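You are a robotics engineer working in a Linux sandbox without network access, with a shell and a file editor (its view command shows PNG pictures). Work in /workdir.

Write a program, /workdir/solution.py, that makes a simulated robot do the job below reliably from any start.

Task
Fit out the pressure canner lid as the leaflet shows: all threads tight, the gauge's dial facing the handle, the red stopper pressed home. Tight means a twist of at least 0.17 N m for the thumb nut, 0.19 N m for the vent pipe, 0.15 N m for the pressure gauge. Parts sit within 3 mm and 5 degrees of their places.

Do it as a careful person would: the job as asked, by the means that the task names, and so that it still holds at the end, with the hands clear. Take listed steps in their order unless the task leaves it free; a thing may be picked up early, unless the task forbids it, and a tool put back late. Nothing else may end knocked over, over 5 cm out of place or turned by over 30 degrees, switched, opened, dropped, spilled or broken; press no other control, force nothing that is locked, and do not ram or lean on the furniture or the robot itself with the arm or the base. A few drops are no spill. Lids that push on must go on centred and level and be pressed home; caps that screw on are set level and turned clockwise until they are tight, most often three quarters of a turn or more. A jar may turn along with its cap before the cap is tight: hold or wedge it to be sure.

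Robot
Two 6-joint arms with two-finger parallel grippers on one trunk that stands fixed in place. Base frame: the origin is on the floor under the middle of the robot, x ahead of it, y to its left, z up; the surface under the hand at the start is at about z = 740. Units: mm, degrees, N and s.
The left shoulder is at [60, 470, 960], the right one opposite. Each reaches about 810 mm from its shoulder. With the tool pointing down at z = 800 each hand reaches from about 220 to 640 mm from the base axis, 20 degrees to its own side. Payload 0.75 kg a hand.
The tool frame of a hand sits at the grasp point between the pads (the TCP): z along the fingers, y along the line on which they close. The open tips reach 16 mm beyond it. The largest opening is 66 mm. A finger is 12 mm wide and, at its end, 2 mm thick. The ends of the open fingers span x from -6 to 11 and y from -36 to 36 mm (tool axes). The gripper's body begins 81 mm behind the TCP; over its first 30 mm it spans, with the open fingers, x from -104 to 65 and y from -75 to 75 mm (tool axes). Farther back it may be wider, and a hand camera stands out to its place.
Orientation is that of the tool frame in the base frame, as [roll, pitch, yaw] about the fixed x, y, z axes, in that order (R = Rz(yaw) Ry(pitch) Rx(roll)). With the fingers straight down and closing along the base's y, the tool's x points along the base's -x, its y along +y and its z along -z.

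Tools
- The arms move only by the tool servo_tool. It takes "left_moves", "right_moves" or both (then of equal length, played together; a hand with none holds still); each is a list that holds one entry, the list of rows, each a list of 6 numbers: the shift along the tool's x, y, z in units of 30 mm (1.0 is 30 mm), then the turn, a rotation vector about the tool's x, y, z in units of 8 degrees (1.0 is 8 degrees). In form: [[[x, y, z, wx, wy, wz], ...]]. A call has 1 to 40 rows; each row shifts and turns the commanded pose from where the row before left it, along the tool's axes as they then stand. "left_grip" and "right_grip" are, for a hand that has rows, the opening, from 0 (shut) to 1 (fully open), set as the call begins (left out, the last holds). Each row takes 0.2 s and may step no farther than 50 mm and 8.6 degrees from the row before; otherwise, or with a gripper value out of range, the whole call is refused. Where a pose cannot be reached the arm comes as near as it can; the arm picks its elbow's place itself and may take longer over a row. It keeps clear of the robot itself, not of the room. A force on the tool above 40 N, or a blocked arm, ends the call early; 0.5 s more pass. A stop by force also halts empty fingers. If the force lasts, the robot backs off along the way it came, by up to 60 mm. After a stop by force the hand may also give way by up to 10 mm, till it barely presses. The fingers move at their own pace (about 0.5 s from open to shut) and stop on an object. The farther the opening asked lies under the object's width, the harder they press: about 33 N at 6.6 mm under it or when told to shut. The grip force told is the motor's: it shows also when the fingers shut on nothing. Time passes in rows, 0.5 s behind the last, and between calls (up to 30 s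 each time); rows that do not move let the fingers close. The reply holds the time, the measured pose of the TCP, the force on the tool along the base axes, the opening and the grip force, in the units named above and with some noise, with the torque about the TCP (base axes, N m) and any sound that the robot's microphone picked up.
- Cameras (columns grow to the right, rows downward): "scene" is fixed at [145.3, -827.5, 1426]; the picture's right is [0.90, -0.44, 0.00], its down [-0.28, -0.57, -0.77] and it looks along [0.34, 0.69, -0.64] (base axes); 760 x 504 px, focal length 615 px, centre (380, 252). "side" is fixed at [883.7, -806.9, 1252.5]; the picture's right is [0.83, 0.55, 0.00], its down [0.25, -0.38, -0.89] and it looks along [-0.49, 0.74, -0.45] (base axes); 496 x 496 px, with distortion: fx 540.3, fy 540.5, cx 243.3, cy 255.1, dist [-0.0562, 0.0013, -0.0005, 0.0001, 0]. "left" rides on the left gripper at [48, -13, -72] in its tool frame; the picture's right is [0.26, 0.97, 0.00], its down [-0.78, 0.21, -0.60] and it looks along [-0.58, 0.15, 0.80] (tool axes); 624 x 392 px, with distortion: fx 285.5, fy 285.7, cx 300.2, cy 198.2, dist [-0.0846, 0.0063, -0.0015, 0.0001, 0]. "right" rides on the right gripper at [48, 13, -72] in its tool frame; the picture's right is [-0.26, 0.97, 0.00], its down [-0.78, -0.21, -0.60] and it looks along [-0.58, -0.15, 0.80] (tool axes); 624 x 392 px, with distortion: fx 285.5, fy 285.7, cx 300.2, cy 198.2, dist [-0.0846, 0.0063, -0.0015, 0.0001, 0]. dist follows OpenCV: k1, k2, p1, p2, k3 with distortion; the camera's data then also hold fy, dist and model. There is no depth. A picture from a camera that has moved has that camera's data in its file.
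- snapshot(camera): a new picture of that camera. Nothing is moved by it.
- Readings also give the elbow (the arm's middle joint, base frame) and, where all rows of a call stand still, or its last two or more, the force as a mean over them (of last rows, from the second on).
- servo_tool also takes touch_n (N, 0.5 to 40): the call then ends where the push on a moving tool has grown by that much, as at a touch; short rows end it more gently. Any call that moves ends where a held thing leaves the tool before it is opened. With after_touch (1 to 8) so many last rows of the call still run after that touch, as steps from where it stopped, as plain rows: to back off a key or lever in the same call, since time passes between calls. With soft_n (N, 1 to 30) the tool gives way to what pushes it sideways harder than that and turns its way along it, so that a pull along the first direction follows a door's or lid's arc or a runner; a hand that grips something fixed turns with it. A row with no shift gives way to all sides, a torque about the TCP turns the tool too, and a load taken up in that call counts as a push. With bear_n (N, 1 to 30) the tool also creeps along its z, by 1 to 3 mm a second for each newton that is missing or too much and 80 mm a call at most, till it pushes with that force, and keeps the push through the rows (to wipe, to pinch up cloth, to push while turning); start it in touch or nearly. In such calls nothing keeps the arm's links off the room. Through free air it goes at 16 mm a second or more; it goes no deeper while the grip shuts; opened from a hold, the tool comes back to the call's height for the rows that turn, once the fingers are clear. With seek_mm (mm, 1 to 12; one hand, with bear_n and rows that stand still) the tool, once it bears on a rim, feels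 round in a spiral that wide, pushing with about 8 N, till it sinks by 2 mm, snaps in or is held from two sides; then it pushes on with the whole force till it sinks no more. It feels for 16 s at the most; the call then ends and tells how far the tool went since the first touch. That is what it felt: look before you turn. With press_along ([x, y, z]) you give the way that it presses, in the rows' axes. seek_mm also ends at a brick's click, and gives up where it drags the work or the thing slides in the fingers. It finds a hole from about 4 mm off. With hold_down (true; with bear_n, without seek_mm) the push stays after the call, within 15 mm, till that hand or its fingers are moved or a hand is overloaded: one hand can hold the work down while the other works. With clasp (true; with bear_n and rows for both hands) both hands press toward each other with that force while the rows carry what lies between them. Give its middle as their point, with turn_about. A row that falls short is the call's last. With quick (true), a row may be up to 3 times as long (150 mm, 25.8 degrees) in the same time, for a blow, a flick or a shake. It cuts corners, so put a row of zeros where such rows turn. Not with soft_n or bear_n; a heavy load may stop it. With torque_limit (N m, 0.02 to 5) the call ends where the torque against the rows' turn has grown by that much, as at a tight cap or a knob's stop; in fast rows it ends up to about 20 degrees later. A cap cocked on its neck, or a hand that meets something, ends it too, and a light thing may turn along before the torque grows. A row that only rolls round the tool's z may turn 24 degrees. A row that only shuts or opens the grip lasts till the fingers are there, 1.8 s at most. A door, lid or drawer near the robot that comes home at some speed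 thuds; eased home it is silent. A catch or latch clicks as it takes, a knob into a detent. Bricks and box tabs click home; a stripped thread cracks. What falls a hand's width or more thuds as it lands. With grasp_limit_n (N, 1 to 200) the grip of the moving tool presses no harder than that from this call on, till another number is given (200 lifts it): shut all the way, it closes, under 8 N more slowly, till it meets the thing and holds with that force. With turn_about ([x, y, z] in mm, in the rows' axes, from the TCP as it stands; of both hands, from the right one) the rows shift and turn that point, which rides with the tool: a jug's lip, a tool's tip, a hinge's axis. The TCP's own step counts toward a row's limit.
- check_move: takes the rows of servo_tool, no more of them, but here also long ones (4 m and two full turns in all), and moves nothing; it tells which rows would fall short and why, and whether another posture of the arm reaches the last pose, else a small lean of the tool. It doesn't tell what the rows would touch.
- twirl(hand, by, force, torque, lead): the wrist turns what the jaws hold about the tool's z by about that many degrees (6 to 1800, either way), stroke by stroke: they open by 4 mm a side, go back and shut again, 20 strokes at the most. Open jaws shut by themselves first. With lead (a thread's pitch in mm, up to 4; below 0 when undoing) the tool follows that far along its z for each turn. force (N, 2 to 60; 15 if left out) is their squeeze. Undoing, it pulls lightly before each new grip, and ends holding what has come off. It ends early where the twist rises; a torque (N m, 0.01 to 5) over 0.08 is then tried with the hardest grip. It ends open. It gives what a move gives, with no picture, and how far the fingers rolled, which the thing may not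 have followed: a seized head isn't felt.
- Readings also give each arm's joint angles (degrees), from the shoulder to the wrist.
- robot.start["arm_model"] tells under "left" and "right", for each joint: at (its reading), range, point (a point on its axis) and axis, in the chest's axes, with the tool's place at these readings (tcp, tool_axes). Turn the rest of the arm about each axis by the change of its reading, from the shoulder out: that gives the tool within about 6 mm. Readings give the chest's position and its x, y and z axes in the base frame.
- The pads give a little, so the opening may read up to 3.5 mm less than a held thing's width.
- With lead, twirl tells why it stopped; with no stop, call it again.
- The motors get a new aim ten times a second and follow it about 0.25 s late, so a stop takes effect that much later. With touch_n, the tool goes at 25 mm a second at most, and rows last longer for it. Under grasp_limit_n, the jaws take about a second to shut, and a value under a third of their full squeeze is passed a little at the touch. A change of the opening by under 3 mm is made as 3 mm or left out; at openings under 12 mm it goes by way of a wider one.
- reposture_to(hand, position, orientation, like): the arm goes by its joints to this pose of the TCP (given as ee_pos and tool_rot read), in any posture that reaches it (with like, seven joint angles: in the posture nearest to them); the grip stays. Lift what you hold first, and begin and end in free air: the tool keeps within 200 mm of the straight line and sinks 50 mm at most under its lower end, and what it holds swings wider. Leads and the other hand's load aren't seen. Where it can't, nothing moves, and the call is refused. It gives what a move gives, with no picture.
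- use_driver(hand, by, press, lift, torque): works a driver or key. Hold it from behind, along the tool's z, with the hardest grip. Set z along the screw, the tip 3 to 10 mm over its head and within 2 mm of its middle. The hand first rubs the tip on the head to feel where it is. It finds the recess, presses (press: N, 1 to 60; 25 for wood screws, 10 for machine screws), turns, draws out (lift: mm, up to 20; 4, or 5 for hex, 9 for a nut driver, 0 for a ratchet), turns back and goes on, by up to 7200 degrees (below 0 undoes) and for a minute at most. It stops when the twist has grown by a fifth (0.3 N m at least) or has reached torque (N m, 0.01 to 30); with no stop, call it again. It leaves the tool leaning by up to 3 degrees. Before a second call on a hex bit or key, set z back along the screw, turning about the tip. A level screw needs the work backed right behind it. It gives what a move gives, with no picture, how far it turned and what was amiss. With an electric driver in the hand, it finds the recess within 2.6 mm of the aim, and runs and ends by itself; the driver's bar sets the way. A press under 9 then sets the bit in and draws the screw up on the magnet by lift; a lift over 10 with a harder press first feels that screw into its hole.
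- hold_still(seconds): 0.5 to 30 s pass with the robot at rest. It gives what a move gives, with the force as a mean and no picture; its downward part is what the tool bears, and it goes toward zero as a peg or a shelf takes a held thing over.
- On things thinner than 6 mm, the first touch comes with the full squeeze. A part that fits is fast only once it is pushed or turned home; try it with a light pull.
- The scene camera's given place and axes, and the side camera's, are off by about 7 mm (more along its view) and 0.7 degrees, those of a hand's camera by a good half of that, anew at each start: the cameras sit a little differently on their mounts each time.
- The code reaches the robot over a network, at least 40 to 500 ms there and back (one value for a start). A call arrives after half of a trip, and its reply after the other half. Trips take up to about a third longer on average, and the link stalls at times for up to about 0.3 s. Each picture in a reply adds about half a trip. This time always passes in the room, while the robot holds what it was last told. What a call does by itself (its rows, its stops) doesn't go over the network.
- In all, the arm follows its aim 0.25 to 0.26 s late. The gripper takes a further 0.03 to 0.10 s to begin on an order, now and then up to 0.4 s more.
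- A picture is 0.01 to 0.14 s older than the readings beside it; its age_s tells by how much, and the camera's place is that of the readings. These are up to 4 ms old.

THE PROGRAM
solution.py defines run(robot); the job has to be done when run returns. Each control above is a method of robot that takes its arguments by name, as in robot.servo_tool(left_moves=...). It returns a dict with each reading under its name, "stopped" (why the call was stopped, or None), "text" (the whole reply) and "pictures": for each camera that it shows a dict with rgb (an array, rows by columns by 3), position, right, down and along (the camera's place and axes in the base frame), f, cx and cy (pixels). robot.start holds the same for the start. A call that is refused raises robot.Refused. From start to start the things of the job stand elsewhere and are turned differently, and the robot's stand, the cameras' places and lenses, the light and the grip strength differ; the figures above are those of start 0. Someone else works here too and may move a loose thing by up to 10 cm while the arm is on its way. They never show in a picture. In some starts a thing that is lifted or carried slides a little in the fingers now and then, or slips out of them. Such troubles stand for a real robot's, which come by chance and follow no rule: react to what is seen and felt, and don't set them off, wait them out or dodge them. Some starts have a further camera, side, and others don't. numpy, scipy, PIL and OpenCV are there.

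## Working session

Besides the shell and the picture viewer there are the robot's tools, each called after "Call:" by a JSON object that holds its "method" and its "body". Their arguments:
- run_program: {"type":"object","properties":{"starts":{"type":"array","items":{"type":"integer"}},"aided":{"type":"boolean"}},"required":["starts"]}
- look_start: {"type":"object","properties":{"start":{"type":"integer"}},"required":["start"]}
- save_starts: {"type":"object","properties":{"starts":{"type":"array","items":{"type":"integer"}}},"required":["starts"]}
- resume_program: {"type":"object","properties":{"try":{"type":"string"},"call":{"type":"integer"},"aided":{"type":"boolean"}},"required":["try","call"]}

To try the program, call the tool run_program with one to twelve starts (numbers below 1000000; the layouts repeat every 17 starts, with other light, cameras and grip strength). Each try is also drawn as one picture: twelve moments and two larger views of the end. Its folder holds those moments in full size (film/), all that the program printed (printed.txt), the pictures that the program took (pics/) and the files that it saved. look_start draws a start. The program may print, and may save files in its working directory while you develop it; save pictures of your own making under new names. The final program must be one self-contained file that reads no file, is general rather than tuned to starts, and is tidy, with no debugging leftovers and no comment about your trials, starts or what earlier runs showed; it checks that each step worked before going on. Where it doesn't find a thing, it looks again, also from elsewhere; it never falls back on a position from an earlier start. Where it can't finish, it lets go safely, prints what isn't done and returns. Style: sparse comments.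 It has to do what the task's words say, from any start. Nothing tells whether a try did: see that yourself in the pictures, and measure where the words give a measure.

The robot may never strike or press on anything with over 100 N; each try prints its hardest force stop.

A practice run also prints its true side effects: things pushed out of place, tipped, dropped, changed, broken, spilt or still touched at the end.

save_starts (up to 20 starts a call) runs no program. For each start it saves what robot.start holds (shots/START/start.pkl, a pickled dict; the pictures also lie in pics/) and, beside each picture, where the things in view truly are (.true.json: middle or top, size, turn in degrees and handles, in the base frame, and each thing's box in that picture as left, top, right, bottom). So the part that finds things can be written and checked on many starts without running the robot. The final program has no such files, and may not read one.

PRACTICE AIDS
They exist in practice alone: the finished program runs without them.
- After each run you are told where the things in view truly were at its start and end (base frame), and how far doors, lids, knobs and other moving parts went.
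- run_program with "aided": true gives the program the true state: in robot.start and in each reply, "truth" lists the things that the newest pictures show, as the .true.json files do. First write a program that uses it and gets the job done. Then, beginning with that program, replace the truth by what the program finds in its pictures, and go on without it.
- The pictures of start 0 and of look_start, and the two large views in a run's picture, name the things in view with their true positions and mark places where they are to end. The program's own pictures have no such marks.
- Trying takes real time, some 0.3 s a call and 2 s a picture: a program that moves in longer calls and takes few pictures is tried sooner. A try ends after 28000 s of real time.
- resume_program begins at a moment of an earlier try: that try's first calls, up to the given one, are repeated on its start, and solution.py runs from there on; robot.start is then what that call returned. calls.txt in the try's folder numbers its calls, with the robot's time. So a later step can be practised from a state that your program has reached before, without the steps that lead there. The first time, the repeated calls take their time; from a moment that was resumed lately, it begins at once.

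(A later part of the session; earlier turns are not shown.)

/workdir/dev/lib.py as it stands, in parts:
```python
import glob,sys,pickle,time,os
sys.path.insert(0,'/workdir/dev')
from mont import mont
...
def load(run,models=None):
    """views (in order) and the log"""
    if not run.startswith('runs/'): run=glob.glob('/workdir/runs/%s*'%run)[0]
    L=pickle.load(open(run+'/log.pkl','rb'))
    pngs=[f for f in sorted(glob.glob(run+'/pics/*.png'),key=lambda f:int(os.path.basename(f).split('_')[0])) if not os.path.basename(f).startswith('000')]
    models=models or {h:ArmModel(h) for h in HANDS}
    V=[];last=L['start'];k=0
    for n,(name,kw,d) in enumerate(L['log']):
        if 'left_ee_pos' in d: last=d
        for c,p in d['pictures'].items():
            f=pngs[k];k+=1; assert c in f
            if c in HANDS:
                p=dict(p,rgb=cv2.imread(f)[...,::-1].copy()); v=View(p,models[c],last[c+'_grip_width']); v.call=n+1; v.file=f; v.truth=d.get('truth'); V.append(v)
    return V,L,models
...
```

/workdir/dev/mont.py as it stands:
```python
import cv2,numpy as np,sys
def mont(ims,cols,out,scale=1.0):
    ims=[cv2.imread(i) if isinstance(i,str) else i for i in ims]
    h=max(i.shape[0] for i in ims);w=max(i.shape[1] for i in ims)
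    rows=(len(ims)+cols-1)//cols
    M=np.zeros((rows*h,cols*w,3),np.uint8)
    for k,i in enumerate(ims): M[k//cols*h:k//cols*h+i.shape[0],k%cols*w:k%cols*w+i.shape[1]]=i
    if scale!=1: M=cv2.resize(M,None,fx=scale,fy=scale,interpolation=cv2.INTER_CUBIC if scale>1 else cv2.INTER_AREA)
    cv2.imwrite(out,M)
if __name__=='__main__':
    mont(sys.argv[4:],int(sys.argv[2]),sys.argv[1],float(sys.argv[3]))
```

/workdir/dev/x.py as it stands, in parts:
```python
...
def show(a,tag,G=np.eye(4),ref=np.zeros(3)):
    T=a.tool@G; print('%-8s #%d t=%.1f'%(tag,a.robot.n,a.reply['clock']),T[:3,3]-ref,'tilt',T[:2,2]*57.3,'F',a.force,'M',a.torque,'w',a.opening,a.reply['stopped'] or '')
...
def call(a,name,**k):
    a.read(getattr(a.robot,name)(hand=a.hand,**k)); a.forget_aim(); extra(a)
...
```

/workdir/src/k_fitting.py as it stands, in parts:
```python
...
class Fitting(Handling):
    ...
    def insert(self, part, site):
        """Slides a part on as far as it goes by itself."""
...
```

```bash
cd /workdir; grep -v travel runs/017_start7/notes.txt | cut -c1-330; grep travel runs/017_start7/notes.txt | tail -22 | cut -c1-150
```

```text
#53 77s calibrated 288 0.33 0.76
#53 77s found handle 1.08 [549.9 289.4 763.7] 4.90
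#53 77s found gauge 1.23 [512.2 -240.3 762.5] 90.01
#53 77s found weight ring 1.53 [399.1 -377.8 756.1] 0.00
#53 77s found weight ring 1.49 [328.0 -377.9 755.8] 0.00
#53 77s found regulator 1.39 [281.4 -238.2 773.9] 0.02
#53 77s found thumb nut 1.31 [264.6 348.7 757.3] 0.00
#53 77s found thumb nut 1.29 [309.7 367.7 758.0] 0.00
#53 77s found washer 1.77 [374.7 310.2 759.8] 0.00
#53 77s found washer 1.76 [374.9 250.2 759.8] 0.00
#53 77s found stopper 1.33 [327.3 403.8 750.9] 90.00
#53 77s found vent pipe 1.24 [445.0 373.1 760.9] 105.00
#53 77s == state read
#57 114s locate handle 1.11 0.84 [-0.4 0.2 1.2] 4.90 4.90 2.57
#57 114s pick handle left 0.26 (0, 0, 27.5) lean 4.90 0.00
#59 121s last look 1.10 [0.7 0.7 -1.4] 0.27
#63 126s shut [0.4 0.2 -1.3] 21.10 21
#65 128s hold handle 0.80 [1.7 0.2 20.8] [0.6 0.2 -1.5] [0.1 -0.0 0.1] 21.10
#65 128s direct left 0.23 0.13
#65 128s == state held handle
#68 132s hold handle 0.97 [1.0 0.3 24.9] [-0.7 0.1 4.1] [-0.2 0.7 0.1] 21.10
#68 132s lid 0.64 0.76 [-0.0 0.6 -0.2] 0.06 0.05
#77 142s insert handle 0 [0.8 -0.0 2.7] [0.8 -0.6 2.7] [0.5 -0.4 -1.1] [0.6 1.3 -6.7] [0.7 0.5 -7.3] [-11.3 14.4 -1.3]
#78 143s   down 65.80 [0.3 0.3 64.2] [-1.3 2.4 2.5]
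#79 144s   down 57.80 [0.1 0.3 62.0] [3.0 -2.9 -2.2]
#80 146s   down 49.80 [0.1 0.4 48.6] [-0.4 0.4 4.1]
#81 147s   down 41.80 [-0.3 0.4 41.6] [14.2 -19.4 -3.7]
#82 148s   down 33.80 [-0.2 0.1 36.8] [-3.8 4.9 8.7]
#84 151s == state done handle
#88 162s locate thumb nut 1.25 1.24 [0.1 0.6 0.4] 0.00 0.60 0.00
#88 162s pick thumb nut left 2.67 (0, 0, 8) lean 0.60 0.00
#90 167s last look 1.08 [0.9 -0.3 -1.9] 0.04
#93 171s shut [-0.5 0.9 -0.5] 23.40 24.40
#95 172s hold thumb nut 0.85 [1.6 0.7 11.2] [-0.5 0.7 0.2] [1.0 -1.3 0.0] 23.40
#95 172s direct left 0.00 1.70
#95 172s == state held first thumb nut
#98 177s hold thumb nut 0.79 [1.8 0.6 10.7] [0.2 -0.1 -0.5] [-0.1 -0.3 -0.0] 23.40
#98 177s lid 0.60 0.74 [-0.2 -0.2 0.6] 0.10 0.02
#107 186s insert first thumb nut 0 [0.1 1.5 4.0] [0.7 0.5 -0.1] [1.3 0.2 -2.4] [0.3 1.4 -6.5] [0.4 1.4 -6.5] [-5.3 6.5 3.0]
#117 199s stroke 72.23 23.40 -76:0.02 -45:0.07 -16:0.03 13:0.08 43:0.09 73:0.04 103:0.03 133:0.02 143:0.03 149:0.00
#121 210s lid 0.54 0.68 [-0.1 -0.0 -0.4] 0.28 0.28
#121 210s regrip 0.60 [-0.1 0.1 74.3] -165.45
#134 227s stroke 73.22 23.10 -122:0.02 -92:0.04 -62:0.04 -32:0.07 -1:0.05 27:0.04 57:0.06 87:0.06 117:0.08 147:0.06 149:0.08
#138 238s lid 0.55 0.77 [-0.1 0.1 0.3] 0.36 0.36
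#138 238s regrip 0.62 [-0.0 0.0 73.2] -106.35
#171 271s stroke 71.28 23.40 -141:0.05 -131:0.08 -121:0.08 -111:0.01 -101:0.03 -91:0.11 -81:0.11 -71:0.11 -61:0.09 -51:0.06 -41:0.12 -31:0.07 -21:0.07 -11:0.07 -1:0.05 8:0.05 18:0.05 28:0.04 38:0.11 48:0.06 58:0.07 68:0.07 78:0.01 88:0.06 98:0.05 108:0.08 118:0.06 128:0.07 138:0.06 148:0.07 149:0.05
#175 281s lid 0.53 0.68 [-0.4 0.8 -0.4] 0.60 0.35
#175 281s regrip 0.64 [0.0 0.1 71.8] -46.65
#210 316s stroke 71.76 23.40 -141:0.08 -131:0.09 -121:0.03 -111:0.07 -101:0.04 -91:0.03 -80:0.03 -70:0.00 -61:0.05 -50:0.02 -40:0.04 -31:0.01 -20:-0.01 -10:0.01 -1:0.00 9:-0.01 18:-0.01 29:0.01 38:0.09 48:0.10 58:0.12 68:0.07 78:0.06 88:0.08 98:0.00 108:0.09 119:-0.01 128:0.10 138:0.05 149:0.03 149:-0.01
#214 326s lid 0.57 0.68 [-1.7 0.9 0.3] 0.28 0.25
#214 326s regrip 0.62 [-0.1 -0.0 71.8] 12.65
#250 362s stroke 71.33 23.10 -140:0.02 -130:0.02 -120:0.02 -110:-0.04 -100:0.06 -90:0.01 -80:-0.01 -70:0.00 -60:0.04 -50:0.07 -40:0.04 -30:0.10 -20:0.07 -11:0.06 0:0.08 9:0.04 19:0.07 28:0.07 39:0.11 49:0.06 59:0.03 69:0.01 79:0.05 89:0.00 99:0.04 109:0.02 119:0.10 129:0.02 139:0.00 149:-0.04 149:0.01
#254 373s lid 0.57 0.72 [-0.5 0.6 -0.9] 0.34 0.33
#254 373s regrip 0.63 [0.0 0.1 71.5] 72.75
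#287 406s stroke 71.05 23.10 -140:0.03 -130:0.01 -120:0.02 -110:0.05 -100:-0.04 -90:0.06 -80:0.02 -70:0.06 -60:-0.03 -50:0.07 -40:0.08 -30:0.07 -20:0.00 -10:0.07 0:-0.01 9:0.01 19:0.02 29:0.08 39:0.02 49:0.06 59:0.01 69:0.07 79:0.01 89:0.04 99:0.01 108:0.10 119:0.01 129:0.01 139:0.04 149:0.04
#291 416s lid 0.57 0.72 [-2.3 -0.2 0.6] 0.59 0.11
#291 416s regrip 0.59 [-0.1 -0.0 70.9] 132.86
#327 452s stroke 70.79 23.10 -141:0.02 -131:-0.03 -121:0.03 -112:0.04 -102:0.02 -91:0.02 -81:0.05 -71:0.04 -61:0.04 -51:-0.01 -42:0.08 -32:0.06 -21:0.07 -12:0.07 -2:0.04 7:0.01 17:0.08 27:0.10 37:0.10 47:0.12 57:0.00 67:0.03 77:0.08 87:0.02 97:0.08 107:0.03 117:0.03 128:0.04 137:-0.01 147:0.09 149:0.02
#331 463s lid 0.40 0.50 [-1.4 -0.0 0.9] 0.45 0.44
#331 463s lid 0.57 0.76 [-3.7 2.0 -0.7] 1.17 0.29
#331 463s regrip 0.63 [0.0 0.0 70.3] -168.04
#348 480s stroke 70.65 23.40 -142:0.09 -132:0.05 -121:0.02 -112:0.02 -102:0.03 -92:0.09 -82:0.06 -72:0.03 -62:0.14 -52:0.16 -43:0.27 -40:0.38
#351 484s == state done first thumb nut
#355 495s locate thumb nut 1.20 1.22 [-1.5 -3.5 0.2] 0.00 0.69 0.00
#355 495s TROUBLE no grasp reaches the thumb nut
#359 506s locate thumb nut 1.20 1.19 [-0.3 -0.3 -0.1] 0.69 1.31 0.00
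#359 506s TROUBLE no grasp reaches the thumb nut
#363 515s locate thumb nut 1.23 1.24 [0.3 0.3 0.1] 1.31 0.66 0.00
#363 515s TROUBLE no grasp reaches the thumb nut
#38 52s travel right 0 23.32 [450.0 -10.0 930.0] [40.7 38.3 64.7 33.8 58.3 -49.5]
#40 55s travel right 0 30.87 [260.0 -0.0 970.0] [69.9 46.0 36.9 -7.9 110.0 -32.0]
#42 58s travel right 0 73.13 [380.0 -0.0 1010.0] [44.0 33.2 59.0 36.9 75.9 61.7]
#44 62s travel right 0 97.67 [450.0 -160.0 990.0] [26.4 25.9 72.4 31.8 81.2 68.9]
#46 64s travel right 0 97.71 [430.0 -330.0 1010.0] [4.1 3.5 102.3 36.2 73.5 38.1]
#48 66s travel right 0 87.23 [250.0 -100.0 980.0] [59.4 12.7 89.1 7.2 79.0 37.8]
#50 69s travel right 0 59.68 [230.0 -80.0 960.0] [83.9 8.1 109.8 -48.6 58.5 137.2]
#52 72s travel right 0 58.09 [250.0 -450.0 1030.0] [6.0 -32.0 125.1 0.0 86.9 6.0]
#53 77s travel left 0 6.40 [525.3 298.4 818.3] [20.7 29.4 98.8 -1.2 33.8 -1.5]
#55 110s travel left 0 4.30 [563.0 312.1 818.3] [11.5 48.6 62.5 16.5 75.6 -116.2]
#57 114s travel left 0 8.33 [553.3 294.1 815.5] [18.3 44.8 68.4 4.0 68.3 52.4]
#65 128s travel left 0 15.30 [406.2 20.1 885.9] [52.7 50.6 43.4 -0.9 86.0 140.8]
#84 151s travel left 840 18.56 [269.2 322.9 811.9] [43.8 12.5 130.5 -14.4 52.4 151.0]
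#86 155s travel left 0 8.46 [284.7 365.5 811.9] [13.9 9.4 135.5 18.6 47.7 -143.3]
#88 162s travel left 0 6.55 [266.2 349.0 798.2] [30.4 4.9 144.1 0.1 31.0 -2.9]
#95 172s travel left 0 12.69 [407.1 78.1 867.0] [48.2 40.2 66.5 0.7 73.9 106.0]
#351 484s travel left 840 7.99 [314.3 342.0 812.6] [35.9 15.3 125.5 -16.6 53.3 144.4]
#353 488s travel left 0 16.83 [329.8 384.5 812.6] [8.7 14.6 126.7 16.0 52.1 -145.7]
#355 495s travel left 0 30.08 [328.3 381.0 812.8] [9.4 14.4 126.9 16.2 51.9 -145.2]
#357 499s travel left 0 17.40 [312.8 338.4 812.8] [36.6 15.4 125.3 -16.4 53.5 144.9]
#359 506s travel left 0 33.21 [312.4 338.1 812.7] [36.7 15.4 125.3 -16.3 53.5 144.9]
#361 508s travel left 0 17.83 [327.9 380.7 812.7] [9.4 14.4 127.0 16.2 51.9 -145.2]
```

```bash
cd /workdir; cat > dev/show.py <<'E'
# show.py run cols scale call[:half] ...   pictures with the kept overlays; half = crop about the overlay
import sys,glob,pickle,cv2,numpy as np,os
sys.path.insert(0,'/workdir/dev')
from mont import mont
run=sys.argv[1]; cols=int(sys.argv[2]); size=int(sys.argv[3]); ims=[]; cache={}
for a in sys.argv[4:]:
    if '_' in a: run=a; continue
    d=glob.glob('/workdir/runs/'+run.replace('_','_start'))[0]
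    if d not in cache: cache[d]=pickle.load(open(d+'/log.pkl','rb'))
    L=cache[d]; shots=[n+1 for n,l in enumerate(L['log']) for c in l[2]['pictures']]
    pngs=[f for f in sorted(glob.glob(d+'/pics/*.png'),key=lambda f:int(os.path.basename(f).split('_')[0])) if not os.path.basename(f).startswith('000')]
    mode=a[-1] if a[-1] in 'cdnm' else ''; n=int(a.rstrip('cdnm')); k=max(i for i,s in enumerate(shots) if s<=n); n=shots[k]
    im=cv2.imread(pngs[k]); K=[x[1] for x in L['kept'] if x[0]==n]
    if mode in('c','d','m') and K:
        u=K[0]; c=(u.min(0)+u.max(0))/2; h=max((u.max(0)-u.min(0)).max()*(0.8 if mode!='d' else 1.6),40); s=size/(2*h); w=hh=size
    else: c=np.array([312,196.]); s=size/624; w,hh=size,int(392*s)
    M=np.array([[-s,0,w/2+s*c[0]],[0,-s,hh/2+s*c[1]]]); im=cv2.warpAffine(im,M,(w,hh),flags=cv2.INTER_CUBIC)
    if mode not in('n','m'):
        for u,col in zip(K,[(255,0,255),(0,255,0),(0,200,255)]*3):
            for x in u@M[:,:2].T+M[:,2]:
                if np.abs(x).max()<5000: cv2.circle(im,tuple(np.round(x*8).astype(int).tolist()),5,col,-1,cv2.LINE_AA,3)
    cv2.putText(im,run+' #%d'%n,(3,14),0,0.5,(0,0,255),1,cv2.LINE_AA); ims.append(im)
mont(ims,cols,'/workdir/v/a.png')
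E
cat > dev/calls.py <<'E'
import sys,glob,pickle,numpy as np
np.set_printoptions(precision=1,suppress=True,linewidth=220)
L=pickle.load(open(glob.glob('/workdir/runs/'+sys.argv[1].replace('_','_start'))[0]+'/log.pkl','rb'))
for n in range(int(sys.argv[2]),int(sys.argv[3])+1):
    name,k,d=L['log'][n-1]; h='left' if any('left' in str(x) for x in [*k,k.get('hand'),k.get('camera')]) else 'right'
    if h+'_ee_pos' not in d: print(n,name,h); continue
    print(n,name[:5],h[0],len(k.get(h+'_moves',[[]])[0]),'t%.1f'%d['clock'],np.array(d[h+'_ee_pos']),'F',np.array(d[h+'_ft_force']),'M',np.round(d[h+'_ft_torque'],2).tolist(),'w',d[h+'_grip_width'],'q',np.delete(d[h+'_joint angles'],2),d['stopped'] or '')
E
python3 dev/calls.py 017_7 86 97;python3 dev/calls.py 017_7 348 355; python3 dev/show.py 017_7 2 624 90 95 98 175
```

```text
86 snapshot left
87 servo l 33 t162.2 [284.6 364.9 813.1] F [ 7.9 -2.2 -3.4] M [0.03, 0.32, -0.1] w 66.0 q [  14.2    8.8  135.5   18.4   47.9 -142.9] 
88 snapshot left
89 servo l 16 t166.8 [267.  347.2 798.7] F [ 6.9 -3.8 -5.9] M [0.1, 0.32, 0.04] w 42.1 q [ 30.6   4.7 143.9   0.1  31.4  -2.6] 
90 snapshot left
91 servo l 3 t168.3 [267.9 348.1 778.3] F [ 1.1 -1.8  4.7] M [0.19, 0.26, -0.06] w 35.9 q [ 30.4   9.3 144.2   0.   26.7  -3.2] 
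92 servo l 4 t169.7 [268.2 347.8 765.7] F [ 0.6  0.1 18. ] M [0.48, 0.2, 0.08] w 36.1 q [ 30.4  12.2 144.2   0.   23.6  -3.1] 
93 servo l 1 t170.7 [269.7 348.9 765.8] F [ 0.3  2.1 14.7] M [0.27, 0.1, 0.01] w 23.4 q [ 29.9  12.1 144.4   0.3  23.1  -3.7] 
94 servo l 6 t172.4 [283.7 341.9 811.2] F [ 0.9  0.1 -7.2] M [-0.05, -0.01, 0.03] w 23.4 q [ 29.9   1.8 144.   -0.3  28.4  -2.9] 
95 snapshot left
96 servo l 13 t176.1 [409.   78.2 863.6] F [-10.6  11.7  -1.1] M [-0.19, -0.27, -0.05] w 23.4 q [ 47.9  40.6  65.9   1.   74.4 105.5] 
97 servo l 2 t177.1 [409.9  77.6 860. ] F [ 5.6 -6.8  1.5] M [0.19, 0.28, 0.01] w 23.4 q [ 48.1  40.6  66.6   0.6  73.1 105.7] 
348 servo l 1 t480.1 [398.4  80.5 825.2] F [ 4.7 -5.6 -0.8] M [0.19, 0.23, 0.38] w 23.4 q [49.4 41.  73.2 -1.  65.8 40.8] 
349 servo l 1 t480.9 [398.4  80.4 825.2] F [-1.9  2.  -0.5] M [-0.06, 0.27, 0.01] w 23.4 q [49.4 41.  73.2 -1.1 65.8 40.8] 
350 servo l 1 t481.9 [398.3  80.3 825.3] F [ 1.6 -1.6  1. ] M [0.14, 0.22, -0.01] w 42.4 q [49.4 41.  73.2 -1.1 65.8 40.7] 
351 servo l 6 t483.7 [397.1  81.7 868.2] F [ 0.2 -1.  -6.5] M [-0.29, -0.19, 0.01] w 42.4 q [49.4 37.6 70.5 -1.1 72.2 40.7] 
352 servo l 18 t488.0 [313.4 343.1 810.1] F [ 0.9 -0.5  4.7] M [0.1, 0.17, 0.09] w 66.0 q [ 35.9  15.2 126.2 -16.6  52.8 144.8] 
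353 snapshot left
354 servo l 33 t495.4 [329.1 383.9 812.8] F [ 6.6 -1.1 -3.7] M [0.05, 0.06, -0.08] w 66.0 q [   8.9   13.9  127.2   16.1   51.6 -145.7] 
355 snapshot left
```

View /workdir/v/a.png

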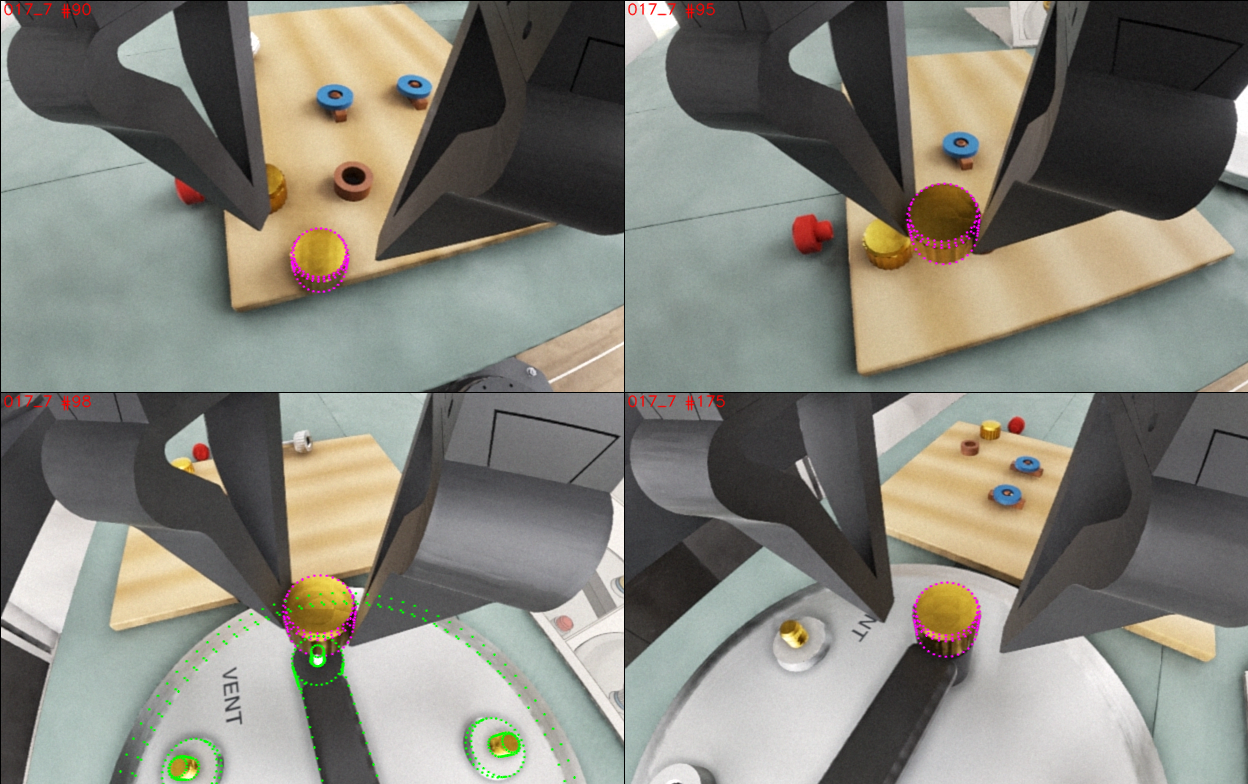

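```bash
cd /workdir; python3 dev/show.py 017_7 4 330 90c 95c 98c 175c 90m 95m 98m 175m 59c 65c 68c 331c
```

```text
(no output)
```

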